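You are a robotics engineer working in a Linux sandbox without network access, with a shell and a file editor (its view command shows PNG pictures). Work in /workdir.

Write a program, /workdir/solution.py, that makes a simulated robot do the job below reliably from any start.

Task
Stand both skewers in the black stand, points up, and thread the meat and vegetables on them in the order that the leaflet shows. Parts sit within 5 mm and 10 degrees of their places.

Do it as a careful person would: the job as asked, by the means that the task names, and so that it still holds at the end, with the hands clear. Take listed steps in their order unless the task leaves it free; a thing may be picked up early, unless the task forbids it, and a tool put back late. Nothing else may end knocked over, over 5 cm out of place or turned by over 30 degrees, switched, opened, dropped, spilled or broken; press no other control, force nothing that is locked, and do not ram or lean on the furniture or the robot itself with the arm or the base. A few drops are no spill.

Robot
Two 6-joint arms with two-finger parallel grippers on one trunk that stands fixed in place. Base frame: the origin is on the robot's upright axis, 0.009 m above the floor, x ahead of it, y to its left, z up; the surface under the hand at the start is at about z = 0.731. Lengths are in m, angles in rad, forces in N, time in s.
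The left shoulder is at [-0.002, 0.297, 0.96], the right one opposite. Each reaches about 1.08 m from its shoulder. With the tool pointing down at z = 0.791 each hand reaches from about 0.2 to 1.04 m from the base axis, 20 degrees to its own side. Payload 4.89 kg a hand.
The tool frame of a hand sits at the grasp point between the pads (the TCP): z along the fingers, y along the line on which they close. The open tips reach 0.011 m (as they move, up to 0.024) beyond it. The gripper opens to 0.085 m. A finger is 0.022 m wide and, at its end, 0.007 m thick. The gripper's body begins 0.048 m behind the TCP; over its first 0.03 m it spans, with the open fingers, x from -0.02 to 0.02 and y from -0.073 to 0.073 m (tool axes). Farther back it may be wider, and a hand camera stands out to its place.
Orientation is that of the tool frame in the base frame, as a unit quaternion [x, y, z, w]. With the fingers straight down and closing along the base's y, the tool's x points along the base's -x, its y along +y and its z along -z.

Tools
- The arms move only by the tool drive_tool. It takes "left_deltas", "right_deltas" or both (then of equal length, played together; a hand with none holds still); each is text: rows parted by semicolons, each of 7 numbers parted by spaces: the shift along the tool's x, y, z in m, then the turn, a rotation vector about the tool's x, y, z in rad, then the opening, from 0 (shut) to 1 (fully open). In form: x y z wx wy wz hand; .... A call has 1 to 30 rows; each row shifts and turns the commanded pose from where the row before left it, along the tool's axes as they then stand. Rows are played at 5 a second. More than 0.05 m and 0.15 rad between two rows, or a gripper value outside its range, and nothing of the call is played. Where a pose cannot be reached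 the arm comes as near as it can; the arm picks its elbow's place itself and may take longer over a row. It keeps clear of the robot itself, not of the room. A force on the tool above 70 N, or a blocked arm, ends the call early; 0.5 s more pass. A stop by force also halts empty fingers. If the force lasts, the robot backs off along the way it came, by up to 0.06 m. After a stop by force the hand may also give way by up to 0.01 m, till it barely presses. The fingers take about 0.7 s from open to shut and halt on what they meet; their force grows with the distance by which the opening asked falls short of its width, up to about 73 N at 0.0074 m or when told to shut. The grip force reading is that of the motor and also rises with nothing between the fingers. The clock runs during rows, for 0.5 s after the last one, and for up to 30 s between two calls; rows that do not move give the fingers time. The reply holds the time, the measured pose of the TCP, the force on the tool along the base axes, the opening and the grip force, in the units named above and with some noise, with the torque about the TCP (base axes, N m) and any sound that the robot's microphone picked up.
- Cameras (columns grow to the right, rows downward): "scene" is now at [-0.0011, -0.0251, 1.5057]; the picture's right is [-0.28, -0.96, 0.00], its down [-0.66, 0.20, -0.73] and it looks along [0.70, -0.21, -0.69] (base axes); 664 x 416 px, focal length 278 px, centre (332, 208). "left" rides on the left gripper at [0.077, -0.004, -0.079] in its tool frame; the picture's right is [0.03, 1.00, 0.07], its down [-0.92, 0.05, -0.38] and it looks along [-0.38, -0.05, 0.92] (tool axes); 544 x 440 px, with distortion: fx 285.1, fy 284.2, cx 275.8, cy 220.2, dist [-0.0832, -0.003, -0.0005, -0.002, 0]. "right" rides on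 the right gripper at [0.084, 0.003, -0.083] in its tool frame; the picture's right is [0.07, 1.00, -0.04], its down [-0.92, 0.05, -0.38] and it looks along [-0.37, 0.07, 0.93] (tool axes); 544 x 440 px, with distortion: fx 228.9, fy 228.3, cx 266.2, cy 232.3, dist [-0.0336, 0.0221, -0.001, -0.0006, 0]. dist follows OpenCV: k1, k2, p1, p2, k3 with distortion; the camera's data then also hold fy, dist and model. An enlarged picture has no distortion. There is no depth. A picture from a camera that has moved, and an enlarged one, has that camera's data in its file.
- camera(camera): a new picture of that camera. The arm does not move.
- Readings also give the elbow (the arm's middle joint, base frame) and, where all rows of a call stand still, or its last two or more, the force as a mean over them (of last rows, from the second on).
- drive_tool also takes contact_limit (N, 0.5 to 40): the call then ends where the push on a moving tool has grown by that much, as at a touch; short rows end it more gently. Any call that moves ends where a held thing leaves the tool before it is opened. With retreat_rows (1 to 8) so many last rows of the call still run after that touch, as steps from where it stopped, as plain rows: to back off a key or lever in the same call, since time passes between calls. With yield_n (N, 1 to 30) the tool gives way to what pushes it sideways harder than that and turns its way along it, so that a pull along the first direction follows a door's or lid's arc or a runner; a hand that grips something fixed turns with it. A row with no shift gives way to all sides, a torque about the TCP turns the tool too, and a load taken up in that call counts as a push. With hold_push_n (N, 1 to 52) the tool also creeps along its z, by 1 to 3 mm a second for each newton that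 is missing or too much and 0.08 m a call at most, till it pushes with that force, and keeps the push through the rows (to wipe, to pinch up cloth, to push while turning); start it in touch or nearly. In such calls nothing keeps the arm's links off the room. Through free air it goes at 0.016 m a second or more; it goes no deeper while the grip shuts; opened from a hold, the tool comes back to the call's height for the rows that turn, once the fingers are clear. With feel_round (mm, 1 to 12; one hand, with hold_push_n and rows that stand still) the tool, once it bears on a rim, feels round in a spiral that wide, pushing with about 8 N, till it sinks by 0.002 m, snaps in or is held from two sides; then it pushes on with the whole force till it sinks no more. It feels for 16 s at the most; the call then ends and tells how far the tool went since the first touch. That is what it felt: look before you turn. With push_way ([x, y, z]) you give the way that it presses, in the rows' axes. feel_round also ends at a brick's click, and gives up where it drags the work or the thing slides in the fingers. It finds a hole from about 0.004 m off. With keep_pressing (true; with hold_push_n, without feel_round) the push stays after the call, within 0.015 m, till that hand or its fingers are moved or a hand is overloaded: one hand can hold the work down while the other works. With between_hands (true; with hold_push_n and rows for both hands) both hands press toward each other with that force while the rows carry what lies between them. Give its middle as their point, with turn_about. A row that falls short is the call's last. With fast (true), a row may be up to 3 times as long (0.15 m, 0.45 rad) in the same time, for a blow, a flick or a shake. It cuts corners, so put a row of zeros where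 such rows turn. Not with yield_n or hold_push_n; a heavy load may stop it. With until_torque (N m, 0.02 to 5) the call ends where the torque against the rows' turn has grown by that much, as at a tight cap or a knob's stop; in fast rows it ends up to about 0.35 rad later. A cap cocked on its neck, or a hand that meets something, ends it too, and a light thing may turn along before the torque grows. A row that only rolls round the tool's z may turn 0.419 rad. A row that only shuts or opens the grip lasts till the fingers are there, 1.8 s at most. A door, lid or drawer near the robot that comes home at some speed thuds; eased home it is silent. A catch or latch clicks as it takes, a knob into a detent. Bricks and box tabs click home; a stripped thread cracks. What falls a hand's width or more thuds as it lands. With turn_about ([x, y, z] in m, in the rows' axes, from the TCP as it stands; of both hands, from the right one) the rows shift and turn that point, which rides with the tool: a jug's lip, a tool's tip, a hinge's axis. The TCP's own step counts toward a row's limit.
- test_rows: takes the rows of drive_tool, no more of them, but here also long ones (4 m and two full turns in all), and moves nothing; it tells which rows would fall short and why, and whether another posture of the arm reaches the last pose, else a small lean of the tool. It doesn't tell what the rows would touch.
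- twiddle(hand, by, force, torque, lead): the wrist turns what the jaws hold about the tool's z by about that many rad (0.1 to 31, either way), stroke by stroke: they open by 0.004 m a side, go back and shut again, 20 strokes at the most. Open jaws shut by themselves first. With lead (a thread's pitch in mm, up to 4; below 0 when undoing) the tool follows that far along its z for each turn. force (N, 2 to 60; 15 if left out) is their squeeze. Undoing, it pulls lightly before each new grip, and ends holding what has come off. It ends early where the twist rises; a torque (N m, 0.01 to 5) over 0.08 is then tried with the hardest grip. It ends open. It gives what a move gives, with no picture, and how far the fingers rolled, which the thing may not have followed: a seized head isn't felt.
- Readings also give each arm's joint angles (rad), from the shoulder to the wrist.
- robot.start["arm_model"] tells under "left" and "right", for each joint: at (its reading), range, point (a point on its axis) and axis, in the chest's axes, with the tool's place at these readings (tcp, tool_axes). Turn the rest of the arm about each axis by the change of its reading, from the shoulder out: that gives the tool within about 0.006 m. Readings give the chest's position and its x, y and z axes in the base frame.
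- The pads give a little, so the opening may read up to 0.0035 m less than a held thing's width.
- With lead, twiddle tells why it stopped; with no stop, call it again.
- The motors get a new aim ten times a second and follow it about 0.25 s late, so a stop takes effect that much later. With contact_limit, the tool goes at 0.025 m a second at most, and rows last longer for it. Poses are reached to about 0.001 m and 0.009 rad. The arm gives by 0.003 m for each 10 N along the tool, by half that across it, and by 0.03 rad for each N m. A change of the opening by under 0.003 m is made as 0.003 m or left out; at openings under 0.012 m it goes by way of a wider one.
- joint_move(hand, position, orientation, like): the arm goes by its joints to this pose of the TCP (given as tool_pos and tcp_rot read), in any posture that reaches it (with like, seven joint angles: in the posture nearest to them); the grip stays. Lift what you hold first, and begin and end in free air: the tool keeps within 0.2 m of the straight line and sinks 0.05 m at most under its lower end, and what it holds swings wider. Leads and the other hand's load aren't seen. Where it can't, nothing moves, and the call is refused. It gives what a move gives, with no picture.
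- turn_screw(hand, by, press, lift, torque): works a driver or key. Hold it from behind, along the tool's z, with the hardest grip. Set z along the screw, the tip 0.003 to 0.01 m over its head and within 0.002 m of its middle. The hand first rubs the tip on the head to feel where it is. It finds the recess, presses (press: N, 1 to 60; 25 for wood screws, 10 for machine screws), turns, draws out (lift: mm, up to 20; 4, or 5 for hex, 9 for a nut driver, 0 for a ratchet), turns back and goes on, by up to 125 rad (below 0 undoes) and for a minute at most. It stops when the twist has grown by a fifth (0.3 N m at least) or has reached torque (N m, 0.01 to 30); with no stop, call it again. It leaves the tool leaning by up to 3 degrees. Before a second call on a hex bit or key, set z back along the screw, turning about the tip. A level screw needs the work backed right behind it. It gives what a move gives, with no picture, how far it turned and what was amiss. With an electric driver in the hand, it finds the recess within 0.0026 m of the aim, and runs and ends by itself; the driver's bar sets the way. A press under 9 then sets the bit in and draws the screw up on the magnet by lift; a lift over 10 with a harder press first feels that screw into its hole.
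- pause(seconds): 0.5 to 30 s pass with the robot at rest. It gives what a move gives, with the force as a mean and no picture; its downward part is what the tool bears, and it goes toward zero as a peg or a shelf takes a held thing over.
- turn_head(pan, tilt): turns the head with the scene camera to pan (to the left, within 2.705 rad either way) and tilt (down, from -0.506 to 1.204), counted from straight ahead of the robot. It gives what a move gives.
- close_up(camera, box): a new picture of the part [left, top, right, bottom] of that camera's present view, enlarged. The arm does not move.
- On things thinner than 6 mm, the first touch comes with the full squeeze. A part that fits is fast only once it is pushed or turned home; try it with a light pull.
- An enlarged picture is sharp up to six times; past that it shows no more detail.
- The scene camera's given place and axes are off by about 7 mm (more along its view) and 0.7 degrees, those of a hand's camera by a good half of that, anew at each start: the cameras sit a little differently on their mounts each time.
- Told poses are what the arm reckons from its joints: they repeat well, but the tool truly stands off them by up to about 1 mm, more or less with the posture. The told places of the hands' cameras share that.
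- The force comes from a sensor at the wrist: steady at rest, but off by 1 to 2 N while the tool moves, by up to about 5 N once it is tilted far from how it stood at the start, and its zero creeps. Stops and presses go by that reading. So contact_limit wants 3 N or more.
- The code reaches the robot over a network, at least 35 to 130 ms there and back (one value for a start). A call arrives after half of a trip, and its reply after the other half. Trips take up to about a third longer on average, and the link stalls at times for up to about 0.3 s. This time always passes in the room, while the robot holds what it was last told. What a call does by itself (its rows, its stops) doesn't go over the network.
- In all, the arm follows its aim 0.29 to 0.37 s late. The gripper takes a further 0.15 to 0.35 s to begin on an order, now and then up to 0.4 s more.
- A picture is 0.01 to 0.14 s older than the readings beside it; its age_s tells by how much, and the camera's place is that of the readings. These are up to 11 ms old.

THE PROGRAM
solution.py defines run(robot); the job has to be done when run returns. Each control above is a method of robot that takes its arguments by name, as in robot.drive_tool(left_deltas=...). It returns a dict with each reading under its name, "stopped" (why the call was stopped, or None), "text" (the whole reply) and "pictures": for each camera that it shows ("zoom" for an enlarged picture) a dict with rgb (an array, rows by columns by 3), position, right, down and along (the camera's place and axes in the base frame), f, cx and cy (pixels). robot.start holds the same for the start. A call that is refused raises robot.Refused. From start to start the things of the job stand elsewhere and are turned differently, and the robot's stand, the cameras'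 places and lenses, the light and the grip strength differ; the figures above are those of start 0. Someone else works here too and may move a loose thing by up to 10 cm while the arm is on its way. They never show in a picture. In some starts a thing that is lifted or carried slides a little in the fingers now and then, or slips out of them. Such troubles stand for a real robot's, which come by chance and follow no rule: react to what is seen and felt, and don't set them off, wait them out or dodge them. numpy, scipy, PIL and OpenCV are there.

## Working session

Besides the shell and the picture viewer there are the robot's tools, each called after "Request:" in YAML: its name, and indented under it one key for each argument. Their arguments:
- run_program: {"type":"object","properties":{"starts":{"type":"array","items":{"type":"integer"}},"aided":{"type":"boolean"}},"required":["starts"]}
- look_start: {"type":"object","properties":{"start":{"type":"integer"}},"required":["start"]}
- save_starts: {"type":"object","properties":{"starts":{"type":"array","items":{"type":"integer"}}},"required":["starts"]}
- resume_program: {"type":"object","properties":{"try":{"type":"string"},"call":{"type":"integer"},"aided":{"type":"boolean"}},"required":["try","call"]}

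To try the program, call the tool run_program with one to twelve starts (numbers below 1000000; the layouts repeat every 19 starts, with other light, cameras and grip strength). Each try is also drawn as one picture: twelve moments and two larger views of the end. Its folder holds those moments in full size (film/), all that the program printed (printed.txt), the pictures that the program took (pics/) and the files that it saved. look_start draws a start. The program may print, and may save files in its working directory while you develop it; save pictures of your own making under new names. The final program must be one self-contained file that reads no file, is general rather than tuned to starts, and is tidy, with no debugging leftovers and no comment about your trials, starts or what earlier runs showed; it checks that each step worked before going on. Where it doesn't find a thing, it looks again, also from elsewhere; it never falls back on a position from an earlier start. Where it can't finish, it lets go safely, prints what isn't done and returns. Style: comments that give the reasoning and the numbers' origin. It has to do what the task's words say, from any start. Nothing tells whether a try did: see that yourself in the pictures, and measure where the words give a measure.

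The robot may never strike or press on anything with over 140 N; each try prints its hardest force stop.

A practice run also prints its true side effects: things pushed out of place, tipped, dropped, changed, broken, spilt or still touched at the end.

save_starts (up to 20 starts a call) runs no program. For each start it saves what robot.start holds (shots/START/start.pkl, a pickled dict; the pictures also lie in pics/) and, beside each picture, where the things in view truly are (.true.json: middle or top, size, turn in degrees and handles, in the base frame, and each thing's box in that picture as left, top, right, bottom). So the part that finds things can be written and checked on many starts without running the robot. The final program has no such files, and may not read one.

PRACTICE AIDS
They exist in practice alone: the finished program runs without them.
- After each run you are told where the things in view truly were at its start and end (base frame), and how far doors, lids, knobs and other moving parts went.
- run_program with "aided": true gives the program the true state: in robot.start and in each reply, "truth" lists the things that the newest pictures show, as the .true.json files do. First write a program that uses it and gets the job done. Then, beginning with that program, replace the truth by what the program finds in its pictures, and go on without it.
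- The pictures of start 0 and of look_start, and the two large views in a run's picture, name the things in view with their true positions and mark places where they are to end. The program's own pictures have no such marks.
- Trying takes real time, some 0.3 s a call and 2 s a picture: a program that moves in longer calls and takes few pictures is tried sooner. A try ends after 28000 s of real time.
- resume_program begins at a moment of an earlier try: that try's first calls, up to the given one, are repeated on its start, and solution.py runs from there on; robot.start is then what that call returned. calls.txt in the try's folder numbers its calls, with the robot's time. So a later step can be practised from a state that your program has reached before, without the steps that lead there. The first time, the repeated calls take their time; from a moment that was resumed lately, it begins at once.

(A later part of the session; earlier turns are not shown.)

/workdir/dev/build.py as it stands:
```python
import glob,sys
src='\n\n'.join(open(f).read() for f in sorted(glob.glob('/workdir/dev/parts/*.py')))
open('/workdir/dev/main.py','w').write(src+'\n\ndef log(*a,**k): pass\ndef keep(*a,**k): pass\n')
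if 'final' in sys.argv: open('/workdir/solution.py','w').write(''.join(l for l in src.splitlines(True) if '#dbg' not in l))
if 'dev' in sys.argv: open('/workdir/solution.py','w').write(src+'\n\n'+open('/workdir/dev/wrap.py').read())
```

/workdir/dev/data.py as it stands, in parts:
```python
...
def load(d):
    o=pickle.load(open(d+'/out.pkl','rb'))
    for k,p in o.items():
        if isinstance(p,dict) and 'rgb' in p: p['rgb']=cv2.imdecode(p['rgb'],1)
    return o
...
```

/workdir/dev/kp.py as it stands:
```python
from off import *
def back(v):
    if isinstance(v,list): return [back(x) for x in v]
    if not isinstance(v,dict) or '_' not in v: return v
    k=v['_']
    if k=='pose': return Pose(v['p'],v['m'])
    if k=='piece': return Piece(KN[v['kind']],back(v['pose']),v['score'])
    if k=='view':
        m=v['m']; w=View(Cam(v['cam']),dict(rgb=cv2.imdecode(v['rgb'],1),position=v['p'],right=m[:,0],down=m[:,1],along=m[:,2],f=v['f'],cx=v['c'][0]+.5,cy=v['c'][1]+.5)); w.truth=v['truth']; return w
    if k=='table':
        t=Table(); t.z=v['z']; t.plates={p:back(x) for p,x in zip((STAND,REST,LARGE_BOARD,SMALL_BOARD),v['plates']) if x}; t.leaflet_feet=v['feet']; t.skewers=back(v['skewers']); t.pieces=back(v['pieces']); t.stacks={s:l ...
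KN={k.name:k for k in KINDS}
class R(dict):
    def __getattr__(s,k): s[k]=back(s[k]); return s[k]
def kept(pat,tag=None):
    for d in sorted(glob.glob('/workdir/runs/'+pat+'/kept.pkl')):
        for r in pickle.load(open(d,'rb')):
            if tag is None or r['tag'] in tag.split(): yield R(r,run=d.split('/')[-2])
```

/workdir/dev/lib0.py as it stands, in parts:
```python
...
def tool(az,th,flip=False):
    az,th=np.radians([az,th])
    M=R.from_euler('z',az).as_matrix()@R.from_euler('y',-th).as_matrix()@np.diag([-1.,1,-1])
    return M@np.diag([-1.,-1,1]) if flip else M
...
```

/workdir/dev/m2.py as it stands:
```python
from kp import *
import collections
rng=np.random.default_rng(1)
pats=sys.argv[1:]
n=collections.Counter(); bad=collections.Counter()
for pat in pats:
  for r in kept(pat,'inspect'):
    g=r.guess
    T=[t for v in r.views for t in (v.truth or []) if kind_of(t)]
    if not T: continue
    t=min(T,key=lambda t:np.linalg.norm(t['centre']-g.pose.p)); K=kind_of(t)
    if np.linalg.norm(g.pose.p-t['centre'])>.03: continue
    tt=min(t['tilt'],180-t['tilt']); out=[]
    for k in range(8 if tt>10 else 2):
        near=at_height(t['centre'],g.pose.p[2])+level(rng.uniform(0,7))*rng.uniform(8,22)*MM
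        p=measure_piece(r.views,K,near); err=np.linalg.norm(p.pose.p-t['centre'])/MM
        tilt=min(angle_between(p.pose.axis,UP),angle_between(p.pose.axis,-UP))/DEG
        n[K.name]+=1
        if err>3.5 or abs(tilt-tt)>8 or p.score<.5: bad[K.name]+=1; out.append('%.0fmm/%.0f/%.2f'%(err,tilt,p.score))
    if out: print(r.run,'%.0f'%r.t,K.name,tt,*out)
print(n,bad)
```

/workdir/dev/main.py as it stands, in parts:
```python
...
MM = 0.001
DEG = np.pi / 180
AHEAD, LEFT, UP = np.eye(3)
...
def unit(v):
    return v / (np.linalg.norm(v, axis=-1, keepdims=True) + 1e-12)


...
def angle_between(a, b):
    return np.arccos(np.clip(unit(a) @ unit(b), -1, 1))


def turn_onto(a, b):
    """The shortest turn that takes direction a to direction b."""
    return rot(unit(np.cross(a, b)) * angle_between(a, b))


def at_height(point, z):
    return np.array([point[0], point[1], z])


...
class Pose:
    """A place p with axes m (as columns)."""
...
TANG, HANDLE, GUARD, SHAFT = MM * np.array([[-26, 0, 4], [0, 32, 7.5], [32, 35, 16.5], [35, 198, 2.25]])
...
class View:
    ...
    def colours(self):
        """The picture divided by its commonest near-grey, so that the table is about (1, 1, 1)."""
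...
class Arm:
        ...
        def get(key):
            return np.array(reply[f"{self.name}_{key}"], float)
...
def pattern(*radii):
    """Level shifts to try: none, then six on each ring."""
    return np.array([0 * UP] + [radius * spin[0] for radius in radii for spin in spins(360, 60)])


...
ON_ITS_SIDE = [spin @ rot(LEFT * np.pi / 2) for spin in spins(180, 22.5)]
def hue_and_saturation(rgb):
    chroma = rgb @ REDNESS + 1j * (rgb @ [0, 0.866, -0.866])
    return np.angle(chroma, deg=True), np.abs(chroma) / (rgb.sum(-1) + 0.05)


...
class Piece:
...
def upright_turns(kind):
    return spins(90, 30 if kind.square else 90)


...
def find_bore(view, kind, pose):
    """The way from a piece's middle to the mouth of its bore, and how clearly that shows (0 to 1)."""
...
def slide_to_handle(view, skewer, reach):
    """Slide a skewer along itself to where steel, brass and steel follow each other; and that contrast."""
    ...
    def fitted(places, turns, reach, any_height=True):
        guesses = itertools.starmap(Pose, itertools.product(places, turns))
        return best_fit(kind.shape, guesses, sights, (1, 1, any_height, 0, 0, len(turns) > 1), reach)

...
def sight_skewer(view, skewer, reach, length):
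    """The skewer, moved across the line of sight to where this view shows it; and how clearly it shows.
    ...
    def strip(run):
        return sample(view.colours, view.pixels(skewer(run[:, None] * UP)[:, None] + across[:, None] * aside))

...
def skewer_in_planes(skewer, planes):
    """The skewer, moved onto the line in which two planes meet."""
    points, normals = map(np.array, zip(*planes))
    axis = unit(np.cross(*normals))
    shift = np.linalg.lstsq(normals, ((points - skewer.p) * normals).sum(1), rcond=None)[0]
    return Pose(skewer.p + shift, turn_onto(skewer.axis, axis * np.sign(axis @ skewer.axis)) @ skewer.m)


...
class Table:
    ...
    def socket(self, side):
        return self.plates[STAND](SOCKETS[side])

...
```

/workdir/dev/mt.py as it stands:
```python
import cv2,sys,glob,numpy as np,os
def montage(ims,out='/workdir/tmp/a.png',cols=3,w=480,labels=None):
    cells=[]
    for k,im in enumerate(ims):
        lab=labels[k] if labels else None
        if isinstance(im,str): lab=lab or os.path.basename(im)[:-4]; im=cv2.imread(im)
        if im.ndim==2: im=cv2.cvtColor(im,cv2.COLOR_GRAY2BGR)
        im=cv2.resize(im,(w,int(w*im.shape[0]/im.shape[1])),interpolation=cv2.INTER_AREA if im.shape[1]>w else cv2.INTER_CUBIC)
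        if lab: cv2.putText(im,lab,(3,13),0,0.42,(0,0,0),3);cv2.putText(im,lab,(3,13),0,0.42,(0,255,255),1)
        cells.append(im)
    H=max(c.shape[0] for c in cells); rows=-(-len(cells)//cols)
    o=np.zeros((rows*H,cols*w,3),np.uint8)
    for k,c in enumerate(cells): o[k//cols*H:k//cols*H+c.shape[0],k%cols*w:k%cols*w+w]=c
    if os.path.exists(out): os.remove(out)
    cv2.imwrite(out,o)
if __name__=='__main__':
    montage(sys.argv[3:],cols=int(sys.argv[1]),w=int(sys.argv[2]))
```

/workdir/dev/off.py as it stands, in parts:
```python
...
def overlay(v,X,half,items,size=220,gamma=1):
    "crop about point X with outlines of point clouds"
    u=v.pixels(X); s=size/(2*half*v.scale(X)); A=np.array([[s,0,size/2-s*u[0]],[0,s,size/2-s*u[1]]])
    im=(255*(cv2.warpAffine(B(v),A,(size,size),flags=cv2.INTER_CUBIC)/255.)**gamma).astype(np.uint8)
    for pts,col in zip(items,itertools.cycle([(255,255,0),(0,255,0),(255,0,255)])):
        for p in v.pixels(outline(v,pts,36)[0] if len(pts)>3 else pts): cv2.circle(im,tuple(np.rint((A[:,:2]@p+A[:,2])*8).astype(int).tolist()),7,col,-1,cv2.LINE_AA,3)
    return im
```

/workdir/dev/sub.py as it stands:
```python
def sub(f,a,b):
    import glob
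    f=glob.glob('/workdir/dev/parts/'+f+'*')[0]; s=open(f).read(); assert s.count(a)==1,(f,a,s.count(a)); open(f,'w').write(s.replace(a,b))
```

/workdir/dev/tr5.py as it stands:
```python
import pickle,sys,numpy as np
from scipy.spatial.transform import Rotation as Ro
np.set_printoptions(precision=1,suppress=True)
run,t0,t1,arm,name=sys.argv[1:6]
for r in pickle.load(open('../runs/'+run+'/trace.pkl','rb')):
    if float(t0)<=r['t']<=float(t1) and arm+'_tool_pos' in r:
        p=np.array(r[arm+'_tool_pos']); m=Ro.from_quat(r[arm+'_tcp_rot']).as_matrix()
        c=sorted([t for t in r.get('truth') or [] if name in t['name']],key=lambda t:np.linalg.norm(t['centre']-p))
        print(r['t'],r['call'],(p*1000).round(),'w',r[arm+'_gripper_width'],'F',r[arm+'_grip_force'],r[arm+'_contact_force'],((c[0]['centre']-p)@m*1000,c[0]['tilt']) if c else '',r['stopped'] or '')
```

View /workdir/tmp/a.png

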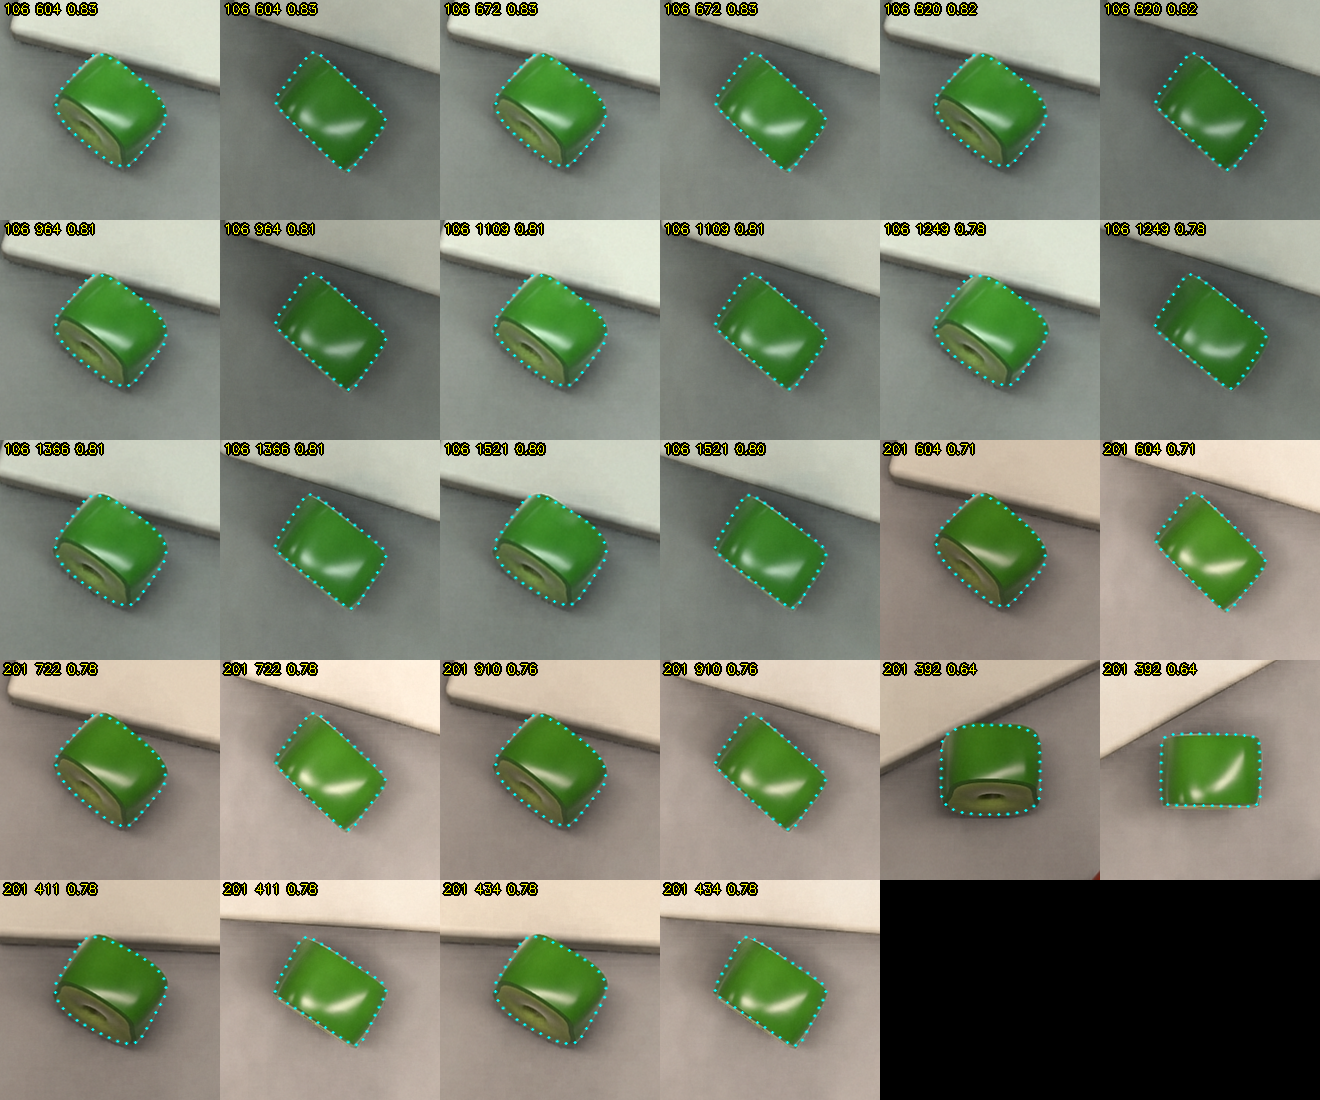

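```bash
cd /workdir/dev; python - <<'E'
from sub import sub
sub('50','''    pose, fit = fitted(near + pattern(12 * MM), upright_turns(kind), 8 * MM, any_height=False)
    for reach in (5 * MM, 3 * MM, 3 * MM):
        bores = [way * clear for way, clear in (find_bore(view, kind, pose) for view in views) if clear > 0.4]
        if not bores:  # no bore shows from above
            pose, fit = fitted([pose.p], ON_ITS_SIDE, 6 * MM)
            break
        lean = turn_onto(UP, np.sum(bores, 0))
        pose, fit = fitted([pose.p], [lean @ turn for turn in upright_turns(kind)], reach)
''','''    pose, fit = fitted(near + pattern(10 * MM, 20 * MM), upright_turns(kind), 8 * MM, any_height=False)
    lying = fitted([pose.p], ON_ITS_SIDE, 6 * MM)
    for reach in (5 * MM, 3 * MM, 3 * MM):
        bores = [way * clear for way, clear in (find_bore(view, kind, pose) for view in views) if clear > 0.4]
        if bores:
            lean = turn_onto(UP, np.sum(bores, 0))
            pose, fit = fitted([pose.p], [lean @ turn for turn in upright_turns(kind)], reach)
    if not bores or lying[1] > fit + 0.2:
        pose, fit = lying
''')
E
python build.py; time python m2.py '035*' '034*' '028*' '027*' | cut -c1-150; grep -n "sight\|in hand\|SETBACK\|last look\|pinched" ../runs/035_start310/log.txt | sed -n 1,200p | grep -B7 -A12 SETBACK | cut -c1-150
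```

```text
034_start201 604 pepper 88 4mm/90/0.71 4mm/90/0.71 4mm/90/0.69 4mm/90/0.71 4mm/90/0.71 4mm/90/0.71 4mm/90/0.71 4mm/90/0.71
034_start201 722 pepper 88 4mm/90/0.78 4mm/90/0.78 4mm/90/0.78 4mm/90/0.78 4mm/90/0.78 4mm/90/0.78 4mm/90/0.78 4mm/90/0.78
028_start201 411 pepper 88 4mm/90/0.78 4mm/90/0.78 4mm/90/0.78 4mm/90/0.78 4mm/90/0.78 4mm/90/0.78 4mm/90/0.78 4mm/90/0.78
028_start201 434 pepper 88 4mm/90/0.79 4mm/90/0.78 4mm/90/0.78 4mm/90/0.78 4mm/90/0.78 4mm/90/0.78 4mm/90/0.78 4mm/90/0.78
Counter({'pepper': 146, 'kofte': 112, 'lamb': 96, 'aubergine': 82, 'tomato': 72, 'onion': 40}) Counter({'pepper': 32})
333: 884.5   sight 0.977 [ 0.8  0.6 -7.8] 
334: 884.5 in hand [-0.317 -0.    -0.394] 1.56 2.2 | err [0.3 0.  0.1] tilt 0
339: 917.5 last look left 1.22 -31.8 0.845 [-0.435  0.742  0.   ] | err [-0.7  0.7 -0.3] tilt 0
374: 972.2 pinched -0.35 0.1 2.9 
375: 972.2   sight 0.781 [ 1.9  0.5 -4.3] 
376: 974.5   sight 0.807 [-0.22  -0.537  0.593] 
377: 974.5 in hand [-2.1 -0.   4.9] -5.85 2.3 | err [-2.7  2.   4.7] tilt 0
379: 980.6 ! SETBACK thread_next (0) the lamb did not come up with the fingers 
382:1009.4 last look left 1.21 -31.6 0.843 [-1.066  0.476  0.   ] | err [-0.6  0.7 -0.3] tilt 0
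417:1064.7 pinched -0.35 0.1 2.3 
418:1064.7   sight 0.789 [ 1.7  0.5 -4.2] 
419:1066.9   sight 0.801 [-0.112 -0.02   0.675] 
420:1066.9 in hand [-1.8 -0.   4.8] -5.17 2.3 | err [-2.5  1.5  4.6] tilt 0
422:1073.0 ! SETBACK thread_next (0) the lamb did not come up with the fingers 
425:1174.8 last look left 1.21 -30.9 0.869 [-0.584  0.534  0.   ] | err [-0.7  1.  -0.3] tilt 0
466:1241.8 pinched -0.35 0.1 2.63 
467:1241.8   sight 0.77 [-0.19  -0.167  0.433] 
468:1244.1   sight 0.807 [-0.211 -0.24   0.746] 
469:1244.1 in hand [-0.021 -0.     0.313] -0.317 2.7 | err [-0.8  1.2  0.3] tilt 0
471:1256.1   sight 0.799 [ 0.103 -0.356  0.088] 
472:1256.1 in hand [ 0.294  0.    -0.345] 0.408 2.7 | err [ 0.7  1.4 -0.9] tilt 0
473:1260.0   sight 0.781 [-0.488 -0.342  0.586] 
474:1260.0 in hand [-0.298 -0.     0.153] 0.377 2.6 | err [-0.1  1.5 -0.4] tilt 0
479:1301.6 last look right 0.287 5 0.843 [ 0.472 -0.732  0.   ] | err [ 0.   0.4 -0.3] tilt 0
546:1421.2 pinched -1.37 -1.2 1.66 
547:1421.2   sight 0.635 [-0.589  0.698 -0.219] 
real	2m14.132s
user	2m13.828s
sys	0m0.460s
```

```bash
cd /workdir/dev; cat > s2.py <<'E'
from kp import *
ims=[];L=[]
for run,t0,t1 in (('035_start310',970,976),('035_start310',1240,1245)):
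  for r in kept(run,'sight'):
    if t0<=r.t<=t1:
        K=KN[r.kind]; ims.append(overlay(r.view,r.tool(r.grip.p),.033,[r.pose(K.shape),(r.tool@r.grip)(K.shape)],size=380)); L.append('%.0f %.2f'%(r.t,r.fit))
montage(ims,cols=4,w=380,labels=L)
import collections
E=collections.defaultdict(list)
for r in kept('035*','sight'):
    T=[t for t in r.view.truth or [] if r.kind in t['name']]
    if not T or r.fit<.3: continue
    t=min(T,key=lambda t:np.linalg.norm(t['centre']-r.pose.p))
    fw=unit(at_height(r.tool.axis,0)); e=(r.pose.p-t['centre'])/MM
    E[r.kind].append([e@fw,e@np.cross(UP,fw),e[2],r.fit])
for k,v in E.items(): v=np.array(v); print(k,len(v),'median',np.median(v,0),'sd',v.std(0),'min',v.min(0),'max',v.max(0))
E
python s2.py
```

```text
onion 46 median [ 0.5   0.03 -1.43  0.93] sd [0.35 0.5  0.9  0.04] min [-0.22 -1.11 -3.59  0.86] max [ 1.43  1.04 -0.17  0.99]
aubergine 92 median [ 1.66  0.04 -7.32  0.97] sd [0.45 0.65 0.85 0.02] min [ 0.2  -1.33 -9.6   0.89] max [ 2.89  1.6  -5.56  0.98]
lamb 95 median [ 0.69  0.27 -2.02  0.76] sd [1.   0.65 2.8  0.08] min [-1.46 -1.11 -6.64  0.35] max [ 3.04  1.69 15.03  0.84]
kofte 90 median [0.   0.27 0.02 0.63] sd [0.55 0.54 0.88 0.06] min [-1.18 -0.75 -1.85  0.47] max [1.38 2.19 2.44 0.72]
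pepper 46 median [ 0.73  0.18 -1.4   0.79] sd [0.62 0.61 0.83 0.05] min [-0.41 -1.33 -3.17  0.7 ] max [2.73 1.13 0.01 0.88]
tomato 90 median [ 0.28  0.23 -0.01  0.76] sd [0.43 0.47 0.79 0.07] min [-0.72 -0.73 -3.07  0.56] max [1.38 1.15 1.11 0.84]
```

View /workdir/tmp/a.png

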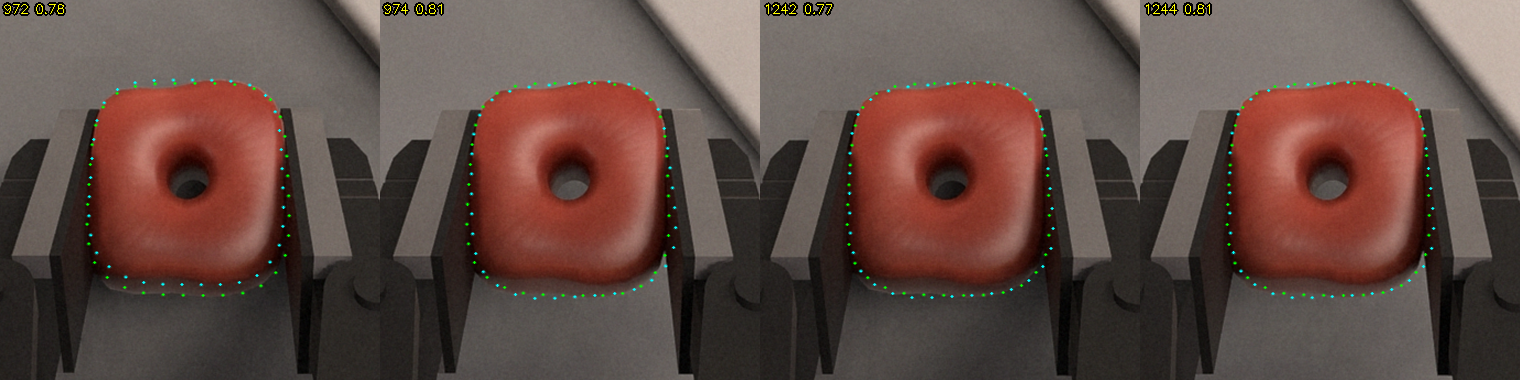

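```bash
cd /workdir/dev; grep -n "sight\|in hand\|!\|last look\|pinched\|>\|seated" ../runs/035_start303/log.txt | grep -B9 -A9 "retry the point\|retry the lamb" | cut -c1-170; cat > s3.py <<'E'
from kp import *
ims=[];L=[]
for r in kept('035*','sight'):
    T=[t for t in r.view.truth or [] if r.kind in t['name']]
    if not T: continue
    t=min(T,key=lambda t:np.linalg.norm(t['centre']-r.pose.p))
    if r.fit<.5 or abs((r.pose.p-t['centre'])[2])>.0099:
        K=KN[r.kind]; ims.append(overlay(r.view,r.tool(r.grip.p),.036,[r.pose(K.shape)],size=300)); L.append('%s %.0f %.2f'%(r.run[-3:],r.t,r.fit))
montage(ims,cols=5,w=300,labels=L)
E
python s3.py
```

```text
(no output)
```

View /workdir/tmp/a.png

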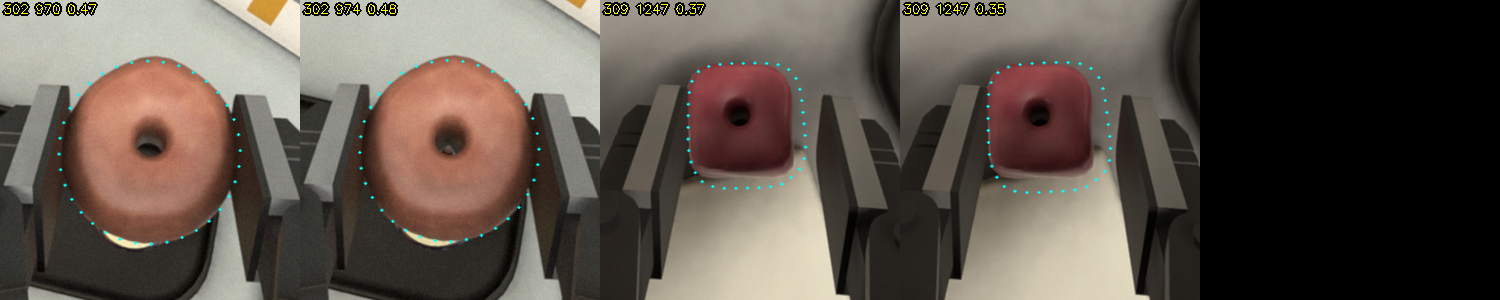

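```bash
cd /workdir/dev; python tr3.py '035*'; grep -h "seated" ../runs/035*/log.txt | awk '{print}' | python -c "
import sys,re
for l in sys.stdin:
    v=[float(x) for x in re.findall(r'-?\d+\.?\d*',l)]
    if abs(v[3])>1.5: print(l.strip())"; grep -h "inserted" ../runs/035*/log.txt | cut -c1-80
```

```text
300: 
301: 
302: 
303: ste t128 22.7 1/1/4/4; lam t691 1.25 1/1/1/0/1/1/1/1/1/12/1; 
304: 
305: 
307: ste t129 24.4 0/1/2/8/7/7; 
308: 
309: ste t134 67.4 0/151; ste t291 66.9 1/1/3/4/3/3; lam t1244 1.98 40; 
310: 
311: 
313: ste t176 24.9 1/6/5/5; 
817.3 seated [ 0.3 -0.3  2. ] [-3.5  0.8 -1.9] 0.6
725.6 seated [0.3 0.2 2.4] [ 2.3  3.7 -2.7] 3.3
 148.2 inserted [ 0.421  0.604 -1.036] [-0.3 -1.4  2.6] 
 192.4 inserted [ 0.387 -0.016 -0.127] [-0.6 -0.7  2.2] 
 152.3 inserted [-0.031  0.153 -0.872] [-0.6  0.  -1.3] 
 199.5 inserted [ 0.167  0.739 -0.882] [-0.3 -0.5 -1.5] 
 261.7 inserted [ 0.7  0.3 23.7] [ 0.9  1.1 -2.7] 
 265.8 inserted [-2.4 -0.3 24.1] [ 1.1  1.1 -2.8] 
 269.8 inserted [-1.3  1.4 24.2] [ 0.7 -0.1 -2.5] 
 273.6 inserted [ 1.   2.3 26.1] [ 0.3  0.4 -1.9] 
 277.5 inserted [ 2.2  0.7 26. ] [ 0.3  0.5 -2.2] 
 281.3 inserted [ 1.1 -1.2 26.1] [ 0.8  1.8 -1.7] 
 284.9 inserted [-1.  -3.  27.4] [ 1.2  0.6 -0.7] 
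 298.9 inserted [0.2 0.2 1.7] [ 1.8  0.9 -0.8] 
 432.7 inserted [-0.178 -0.812  1.434] [ 1.7  1.2 -0.6] 
 154.0 inserted [ 0.4 -0.3  4.4] [-4.5  0.3 -2.1] 
 287.8 inserted [-0.336 -0.561  0.887] [-5.4  0.9 -1.5] 
 146.2 inserted [ 0.04  -0.329 -1.499] [0.3 0.  1.5] 
 191.8 inserted [ 0.193 -1.009 -1.308] [-0.2  0.6  1.9] 
 148.2 inserted [ 0.3  0.  -2. ] [-1.  0. -1.] 
 193.4 inserted [ 0.453  0.495 -0.677] [-0.2  0.2 -1.4] 
 147.4 inserted [0.4 0.  6.7] [ 1.1 -0.8  1.5] 
 193.0 inserted [ 0.686 -0.337 -0.1  ] [ 0.  -0.9  1.2] 
 134.9 inserted [0.037 0.072 0.76 ] [2.5 0.1 1.5] 
 179.7 inserted [-0.118 -0.245  0.158] [ 1.9 -0.1  1.1] 
 188.5 inserted [-0.04   0.199  1.232] [-1.4  0.5  2.3] 
 310.9 inserted [ 0.4 -0.   3.8] [-0.9  0.9  2.9] 
 152.1 inserted [0.348 0.237 0.99 ] [-0.5 -1.7 -1.1] 
 198.2 inserted [-0.085 -1.117  0.828] [-0.4 -1.5 -1.5] 
 134.5 inserted [-0.  -0.2 21.2] [-0.4  1.3 -3.5] 
 138.6 inserted [-1.6  0.1 19.2] [ 1.5  1.3 -3.2] 
 142.4 inserted [-1.3  2.2 23.9] [ 2.2  0.  -2.4] 
 146.0 inserted [ 1.3  2.4 25. ] [ 1.4  2.  -1.3] 
 149.8 inserted [ 1.9  0.4 23.8] [-0.2  0.9 -2.7] 
 153.5 inserted [ 1.7 -2.3 24.4] [ 0.3  2.2 -1.8] 
 157.4 inserted [-1.3 -1.3 21.7] [ 1.5  2.9 -3.3] 
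 170.9 inserted [-0.144 -0.367 -1.166] [ 1.4  0.8 -1.9] 
 216.2 inserted [ 0.908  0.269 -0.255] [ 1.5  1.3 -1.9] 
 150.5 inserted [-1.  -0.3  2.7] [-1.4 -0.8 -1.2] 
 195.3 inserted [-0.  -0.2  5.7] [-0.7 -1.4 -0.9] 
```

```bash
cd /workdir/dev; awk '$1>685 && $1<735' ../runs/035_start303/log.txt | cut -c1-170; python tr5.py 035_start303 700 735 left lamb | cut -c1-220;  python tr5.py 035_start303 700 702 right lamb | cut -c1-220
```

```text
 685.4   feel (0.9 0.1 0.3 0.8 0.6 0.8 0.4 0.7) 
 685.4   pinch -1.52 -1.16 0.575 
 688.0   feel (0) 
 688.0   pinch -1.55 -0.86 0 
 691.6   feel (1.5 1) 
 691.6   pinch -1.67 -1.16 1.25 
 691.6 pinched -1.67 -1.16 1.25 
 691.6   sight 0.798 [-1.1  1.4 -1.6] 
 693.8   sight 0.784 [-0.5  1.5 -2. ] 
 693.8 in hand [ 0.012 -0.063 -0.362] -0.149 0.5 | err [-0.8 -0.5 -1. ] tilt 0
 699.8 stand by right 0.566 [-0.344  0.283  0.   ] | err [-0.5 -0.3 -0.9] tilt 0
 703.8   sight 0.744 [-0.884  0.466  0.207] 
 703.8 in hand [ 0.2 -1.   1.8] -2.15 0.9 | err [-2.3 -1.4  1.1] tilt 0
 707.7   sight 0.731 [-0.9  1.9 -1.7] 
 707.7 in hand [-0.079  0.45  -0.055] -2.19 0.8 | err [-1.5 -1.1  0.2] tilt 1
 720.1 seated [-0.59  -0.283  0.792] [-4.   0.9  0.5] 1 
 725.1 on seat 0.821 1 | err [-0.9 -0.3 -0.9] tilt 0
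 730.8 stand by scene 0.867 [ 0.367 -0.159  0.   ] | err [-0.2 -0.4 -0.9] tilt 0
701.3 joint_move [ 400.  550. 1100.] w 0.0853 F 0.1 [-0.4, 0.8, 0.2] (array([-372.7, -426.9,  349.9]), 0) 
703.8 drive_tool [ 400.  550. 1100.] w 0.0853 F 0.1 [-0.4, 0.9, 0.1] (array([-372.7, -426.9,  349.9]), 0) 
705.2 drive_tool [ 400.  550. 1100.] w 0.0853 F 0.1 [-0.1, 0.7, 0.1] (array([-372.7, -426.9,  349.9]), 0) 
707.7 drive_tool [ 400.  550. 1100.] w 0.0853 F 0.1 [0.1, 1.2, 0.3] (array([-372.7, -426.9,  349.9]), 0) 
710.6 drive_tool [ 400.  550. 1100.] w 0.0853 F 0.1 [0.1, 0.9, 0.5] (array([-372.7, -426.9,  349.9]), 0) 
715.8 drive_tool [ 400.  550. 1100.] w 0.0853 F 0.1 [-0.6, 0.7, -0.3] (array([-373.3, -426.9,  349.2]), 0) stopped in row 23 (right hand): the force on the tool changed by as much as was asked; the commanded pose now lie
720.1 drive_tool [ 400.  550. 1100.] w 0.0853 F 0.2 [-1.3, 0.6, -0.2] (array([-372.8, -426.9,  349.9]), 0) 
722.2 drive_tool [ 400.  550. 1100.] w 0.0853 F 0.0 [-1.0, 1.0, 0.1] (array([-372.7, -426.9,  349.9]), 0) 
723.2 drive_tool [ 400.  550. 1100.] w 0.0853 F 0.1 [-1.0, 0.7, -0.1] (array([-373.4, -426.9,  349.2]), 0) 
725.1 drive_tool [ 400.  550. 1100.] w 0.0853 F 0.1 [-0.7, 0.5, -0.5] (array([-373.4, -426.9,  349.2]), 0) 
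730.8 joint_move [ 400.  550. 1100.] w 0.0853 F 0.0 [-1.1, 0.1, -0.3] (array([-372.7, -426.9,  349.9]), 0) 
701.3 joint_move [ 862. -206. 1074.] w 0.0332 F 0.9 [-4.3, 1.2, -2.2] (array([-0.3, -0.3, 14.9]), 0) 
```

```bash
cd /workdir/dev; python tr5.py 035_start303 703 726 right lamb | cut -c1-150; python - <<'E'
import pickle,glob,collections
# stops in free motion (false stops) per run
for d in sorted(glob.glob('../runs/035*')):
    T=pickle.load(open(d+'/trace.pkl','rb'))
    print(d[-3:],[(round(r['t']),r['stopped'][11:18]) for r in T if r.get('stopped') and r['t']>330])
E
```

```text
703.8 drive_tool [ 862. -206. 1014.] w 0.0332 F 0.9 [-4.4, 0.9, -1.8] (array([-0.7, -0.5, 15.4]), 0) 
705.2 drive_tool [ 862. -205.  998.] w 0.0332 F 1.2 [-4.4, 0.8, -2.7] (array([-1. , -0.4, 15. ]), 1) 
707.7 drive_tool [ 862. -205.  982.] w 0.0332 F 0.8 [-4.2, 1.1, -1.9] (array([-0.3, -0.5, 14.6]), 1) 
710.6 drive_tool [ 862. -205.  964.] w 0.0332 F 0.7 [-4.7, 0.8, -1.9] (array([-0.3, -0.4, 14.6]), 0) 
715.8 drive_tool [ 863. -205.  862.] w 0.0328 F 0.5 [-4.1, 1.4, -2.3] (array([-10.7,   0.3,  21.5]), 0) stopped in row 23 (right hand): the force on t
720.1 drive_tool [ 862. -205.  845.] w 0.0328 F 1.0 [-4.0, 0.9, 0.5] (array([-0.7,  0. , 13.4]), 0) 
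722.2 drive_tool [ 862. -205.  844.] w 0.0467 F 0.1 [-3.9, 0.9, -1.5] (array([ 0.1, -0. , 12.8]), 0) 
723.2 drive_tool [ 851. -210.  854.] w 0.0467 F 0.1 [-4.1, 1.4, -2.2] (array([ 0.8, -0.6, 28.2]), 0) 
725.1 drive_tool [ 851. -210. 1084.] w 0.0467 F 0.2 [-3.8, 0.5, -2.8] (array([-173.2,   -1.8,  179.1]), 0) 
300 [(778, 'row 8 (')]
301 []
302 [(433, 'row 23 '), (1327, 'row 8 (')]
303 [(716, 'row 23 ')]
304 []
305 []
307 []
308 [(695, 'row 8 (')]
309 []
310 [(551, 'row 8 (')]
311 []
313 []
```

```bash
cd /workdir/runs; for d in 035*; do echo -n "$d "; grep "stand by" $d/log.txt | awk '{printf "%s%.2f ", substr($4,1,1), $5}' | cut -c1-260; echo; done
```

```text
035_start300 s0.95 s0.87 s0.87 r0.48 s0.86 r0.75 s0.86 r0.67 s0.82 r0.65 s0.78 r0.56 s0.79 l0.62 s0.78 r0.58 s0.78 r0.46 s0.79 r0.46 s0.78 r0.45 s0.79 r0.47 s0.79 r0.47 

035_start301 s0.99 s0.66 s0.95 r0.32 s0.93 s0.92 r0.85 s0.91 r0.73 s0.90 r0.66 s0.87 r0.57 s0.87 r0.59 s0.87 r0.56 s0.87 r0.56 s0.87 r0.51 s0.87 l0.43 s0.87 r0.55 s0.87 r0.61 

035_start302 s0.94 s0.95 s0.92 r0.51 r0.28 s0.95 r0.51 r0.19 s0.96 s0.92 r0.53 r0.35 s0.94 r0.48 r0.54 s0.89 s0.89 r0.81 s0.88 r0.66 s0.85 r0.65 s0.82 r0.53 s0.83 r0.55 s0.83 r0.52 s0.84 r0.55 s0.84 r0.47 s0.84 r0.52 s0.83 r0.45 s0.84 r0.52 

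035_start303 s0.93 s0.89 s0.96 r0.37 s0.94 r0.60 s0.92 r0.76 r0.81 r0.78 r0.79 s0.90 r0.81 r0.83 s0.91 r0.74 s0.89 r0.63 s0.86 r0.57 s0.87 r0.59 s0.86 r0.58 s0.86 r0.57 s0.86 r0.55 s0.86 r0.58 s0.86 r0.56 s0.86 r0.57 

035_start304 s0.64 s0.86 s0.96 r0.38 s0.95 s0.94 r0.72 s0.92 r0.58 s0.91 r0.60 s0.87 r0.56 s0.88 r0.52 s0.87 r0.47 s0.87 r0.48 s0.87 l0.52 s0.87 r0.51 s0.87 r0.45 s0.87 r0.51 

035_start305 s0.99 s0.56 s0.93 r0.92 s0.87 r0.82 s0.84 r0.71 s0.83 r0.62 s0.81 r0.61 s0.81 r0.55 s0.81 r0.59 s0.81 r0.52 s0.81 l0.60 s0.81 r0.52 s0.81 r0.58 s0.81 r0.55 

035_start307 s0.96 s0.89 s0.90 r0.36 s0.92 s0.85 r0.83 s0.83 r0.72 s0.82 r0.68 s0.79 l0.64 s0.79 r0.65 s0.78 r0.57 s0.79 r0.59 s0.78 r0.55 s0.78 l0.53 s0.79 r0.54 s0.78 r0.60 

035_start308 s0.96 s0.75 s0.95 r0.44 s0.95 r0.75 s0.95 r0.70 s0.92 r0.63 s0.88 r0.59 s0.88 r0.57 s0.87 r0.55 s0.87 r0.56 s0.87 r0.51 s0.87 r0.56 s0.87 r0.52 s0.87 r0.56 

035_start309 s0.96 s0.93 s0.91 s0.92 r0.32 s0.94 s0.91 r0.69 s0.89 r0.73 s0.86 r0.62 s0.82 l0.58 s0.82 l0.44 s0.82 r0.65 s0.82 r0.51 s0.83 s0.82 s0.82 r0.55 s0.82 r0.55 s0.82 r0.55 s0.83 r0.56 

035_start310 s0.95 s0.93 s0.95 r0.30 s0.96 s0.93 r0.84 s0.90 r0.62 s0.88 r0.62 s0.85 l0.66 s0.85 r0.57 s0.84 r0.48 s0.84 r0.53 s0.84 s0.84 s0.84 l0.60 s0.85 r0.54 s0.85 r0.47 s0.85 r0.53 

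035_start311 s0.85 s0.87 s0.88 r0.30 s0.90 r0.30 s0.89 s0.89 r0.85 s0.88 r0.67 s0.85 r0.64 s0.82 r0.54 s0.82 r0.60 s0.82 r0.50 s0.81 r0.55 s0.82 l0.55 s0.82 r0.54 s0.82 r0.49 s0.82 r0.56 

035_start313 s0.71 s0.93 s0.88 r0.30 s0.92 s0.85 r0.87 s0.81 r0.74 s0.81 r0.66 s0.79 r0.59 s0.79 r0.62 s0.79 r0.57 s0.79 s0.80 s0.79 s0.79 s0.80 s0.80 s0.79 s0.79 s0.79 r0.53 s0.80 r0.56 
```

```bash
cd /workdir/runs/035_start300; ls pics | grep png | tail -24 | tr '\n' ' '; f=$(ls pics/*.png | tail -4 | head -1); g=$(ls pics/*.png | sed -n 27,34p); cd ../../dev; python mt.py 5 310 ../runs/035_start300/$f $(for x in $g; do echo ../runs/035_start300/$x; done)
```

```text
794_zoom.png 797_zoom.png 800_zoom.png 803_zoom.png 849_zoom.png 851_zoom.png 855_zoom.png 858_zoom.png 861_zoom.png 869_zoom.png 871_zoom.png 872_zoom.png 873_zoom.png 874_zoom.png 875_zoom.png 878_zoom.png 881_zoom.png 884_zoom.png 927_zoom.png 929_zoom.png 933_zoom.png 936_zoom.png 939_zoom.png 946_zoom.png 
```

View /workdir/tmp/a.png

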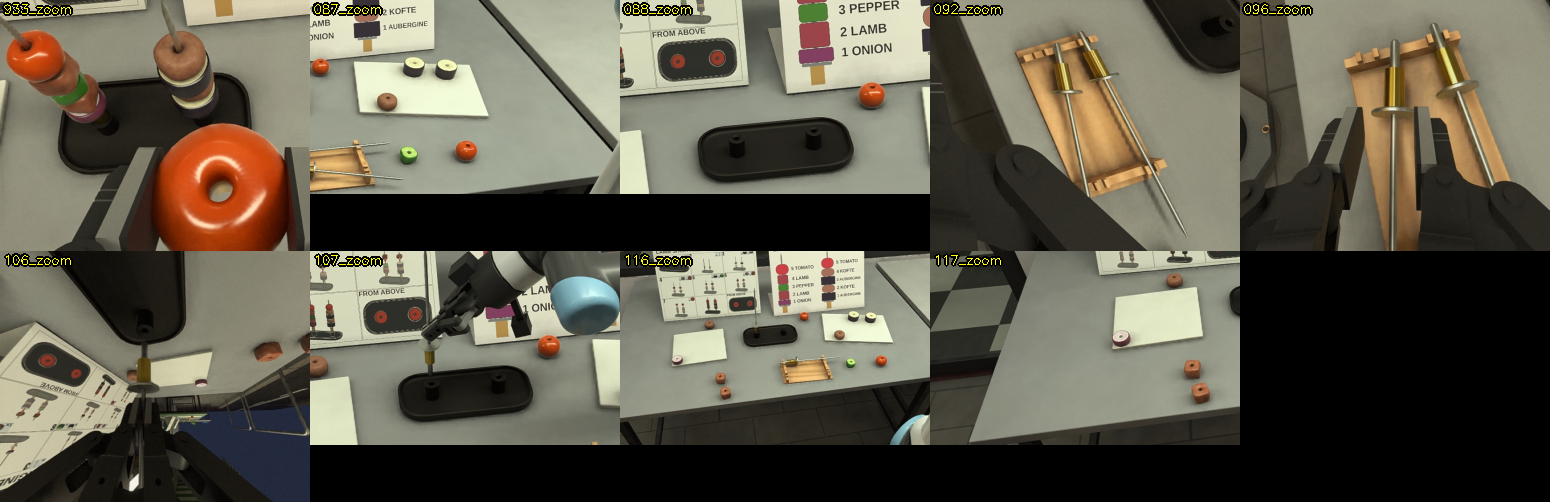

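```bash
cd /workdir/dev; cat > s4.py <<'E'
from kp import *
ims=[];L=[];out=[]
for r in kept('035*','insert'):
    g=r.guess+r.error
    for reach in (20*MM,5*MM): g,c=sight_skewer(r.view,g,reach,.19)
    out.append('%s:%.2f'%(r.run[-3:],c))
    if c<.5 and len(ims)<8: ims.append(overlay(r.view,g(UP*.08),.12,[g([UP*TANG[0],UP*.19,UP*.1])],size=380)); L.append('%s %.0f %.2f'%(r.run[-3:],r.t,c))
print(*out)
montage(ims,cols=4,w=380,labels=L)
out=[]
for r in kept('035*','survey'):
    t=r.table
    for s in (0,1):
        if not t.stacks.get(s): out.append((s in t.stacks,sight_skewer(r.stack,Pose(t.socket(s)),4*MM,.19)[1]))
out=np.array(out); print(np.sort(out[out[:,0]==1,1])[:10],np.sort(out[out[:,0]==0,1])[-10:])
E
python s4.py
```

```text
300:0.85 300:0.59 301:0.85 301:0.88 302:0.89 302:0.86 302:0.62 303:0.61 303:0.63 303:0.27 303:0.25 303:0.21 303:0.25 303:0.26 303:0.31 304:0.80 304:0.95 305:0.63 305:0.97 307:0.62 307:0.86 308:0.82 308:0.68 309:0.91 309:0.62 310:0.98 310:0.67 311:0.80 311:0.82 311:0.91 313:0.94 313:0.81
[0.49 0.5  0.52 0.52 0.52 0.54 0.6  0.6  0.61 0.63] [0.08 0.08 0.09 0.11 0.11 0.12 0.13 0.14 0.16 0.16]
```

View /workdir/tmp/a.png

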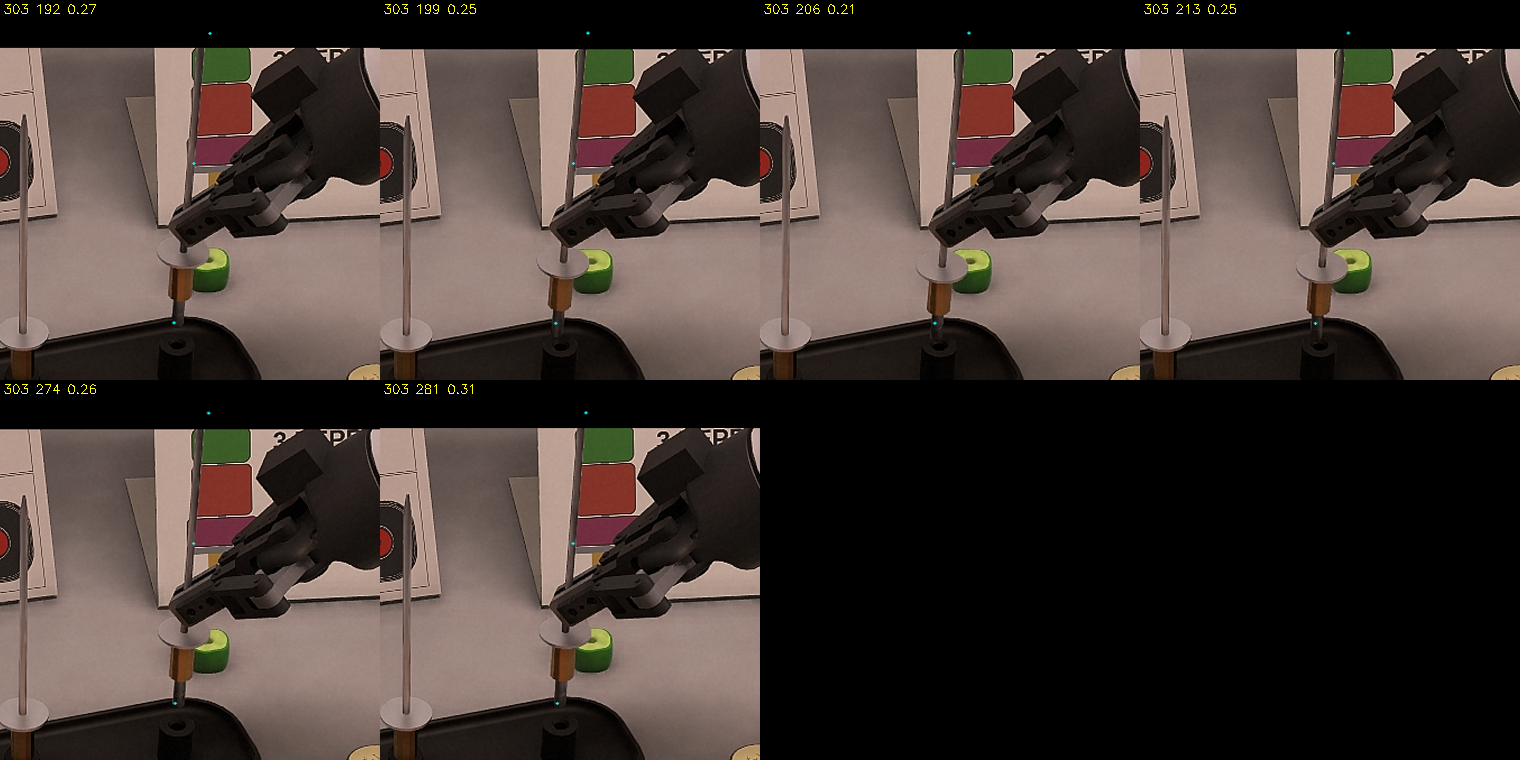

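```bash
cd /workdir/dev; python - <<'E'
from sub import sub
# brass
sub('50','''def find_plate(view''','''def brassiness(rgb):
    """From 0 to 1. Brass has hardly any blue, and its hue lies between a tomato's and a pepper's."""
    in_hue = np.clip((30 - np.abs(hue_and_saturation(rgb)[0] - 45)) / 10, 0, 1)
    return in_hue * np.clip(1 - 3 * rgb[..., 2] / (rgb.sum(-1) + 1e-3), 0, 1)


def find_plate(view''')
sub('50','''    colours = cv2.GaussianBlur(strip(grip), (11, 1), 2)
    brass = np.clip(1 - 3 * colours[..., 2] / (colours.sum(-1) + 1e-3), 0, 1).mean(0)  # it has hardly any blue
''','''    brass = brassiness(cv2.GaussianBlur(strip(grip), (11, 1), 2)).mean(0)
''')
E
python build.py; python s4.py; cat > s5.py <<'E'
from kp import *
out=[]
for r in kept('035*','insert'):
    g=r.guess+r.error
    T=[t for t in r.view.truth if 'steel' in t['name'] and np.linalg.norm(t['centre']-r.guess(UP*.086))<.03]
    g,c=sight_skewer(r.view,g,20*MM,.19); g,k=slide_to_handle(r.view,g,15*MM); g,c=sight_skewer(r.view,g,5*MM,.19)
    eye,n=r.view.pose.p,unit(np.cross(g.axis,g.p-r.view.pose.p))
    h=skewer_in_planes(r.guess,[(r.tool.p,r.tool.m[:,1]),(eye-r.error,n)])
    h2,k2=slide_to_handle(r.view,h+r.error,15*MM); h2=h2+-r.error
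    if T: print(r.run[-3:],'%.2f %.2f %.2f'%(c,k,k2),((h(UP*.086)-T[0]['centre'])/MM).round(1),((h2(UP*.086)-T[0]['centre'])/MM)[2].round(1),'%.1f'%(angle_between(h.axis,UP)/DEG),T[0]['tilt'],end=' | ')
E
python s5.py
```

```text
300:0.85 300:0.59 301:0.85 301:0.88 302:0.89 302:0.86 302:0.62 303:0.61 303:0.58 303:0.44 303:0.34 303:0.25 303:0.28 303:0.47 303:0.48 304:0.80 304:0.95 305:0.63 305:0.97 307:0.62 307:0.86 308:0.83 308:0.69 309:0.91 309:0.62 310:0.98 310:0.67 311:0.80 311:0.82 311:0.91 313:0.95 313:0.80
[0.49 0.5  0.52 0.52 0.53 0.54 0.6  0.61 0.61 0.63] [0.08 0.09 0.1  0.11 0.11 0.13 0.14 0.14 0.16 0.17]
300 0.84 0.81 0.81 [-0.1 -0.5 -0.9] -1.9 0.9 0 | 300 0.59 0.82 0.82 [-0.3  1.2  0. ] -1.5 0.2 0 | 301 0.85 0.75 0.75 [-1.3 -0.5 -0.3] 0.4 0.5 1 | 301 0.88 0.77 0.77 [-0.   1.2 -1.3] -1.8 0.8 1 | 302 0.88 0.73 0.73 [ 0.1 -0.3 -0.1] -2.9 0.3 0 | 302 0.85 0.72 0.72 [0.  0.5 0.3] -3.0 0.4 0 | 302 0.62 0.32 0.26 [ 0.1  1.7 -0. ] -3.3 1.2 0 | 303 0.61 0.69 0.69 [-0.1 -0.   4.1] -2.4 4.3 5 | 303 0.60 0.76 0.76 [0.7 1.7 3.8] -3.0 0.5 0 | 303 0.43 0.32 0.25 [-0.3 -0.8  0.9] -1.4 1.0 0 | 303 0.45 0.55 0.64 [-0.4  0.2  8.1] -2.9 1.0 0 | 303 0.45 0.27 0.66 [ 0.4  0.  12.2] -2.8 0.9 0 | 303 0.49 0.20 0.46 [ 0.3 -0.2 12.1] -2.9 1.1 0 | 303 0.46 0.25 0.17 [-0.4 -1.4 -0.2] -2.9 0.7 0 | 303 0.47 0.54 0.67 [-0.1 -0.3  0.5] -1.5 0.2 0 | 304 0.79 0.79 0.79 [-0.4  0.  -2.1] -2.1 0.4 1 | 304 0.95 0.77 0.77 [-0.3 -0.2 -0.9] -1.9 3.3 3 | 305 0.64 0.73 0.72 [ 1.  -0.  -2.2] -2.7 0.3 0 | 305 0.97 0.60 0.61 [ 1.1  0.2 -2.1] -3.4 0.6 0 | 307 0.73 0.81 0.81 [-0.  -0.9  7.8] -1.7 1.7 2 | 307 0.85 0.75 0.75 [ 0.3 -0.2  0.1] -1.2 0.4 0 | 308 0.81 0.85 0.85 [0.9 0.6 0.4] -1.6 1.0 1 | 308 0.69 0.70 0.71 [0.2 1.3 0.9] -1.1 0.6 1 | 309 0.91 0.84 0.83 [-0.1  0.3  0.1] -0.6 0.6 0 | 309 0.62 0.84 0.80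 [0.4 0.8 2.1] -3.2 2.7 3 | 310 0.98 0.72 0.73 [-0.  -0.3  0.7] -1.3 1.0 1 | 310 0.66 0.48 0.32 [0.6 1.7 0.8] -0.7 1.0 0 | 311 0.80 0.83 0.82 [ 0.2  1.1 -0.1] 0.2 0.7 0 | 311 0.82 0.88 0.88 [ 0.3  1.3 -0.3] -0.6 0.1 0 | 311 0.90 0.84 0.84 [-0.2  1.1  0.4] -0.6 0.5 0 | 313 0.83 0.74 0.74 [1.  1.1 5.5] -2.0 0.6 1 | 
```

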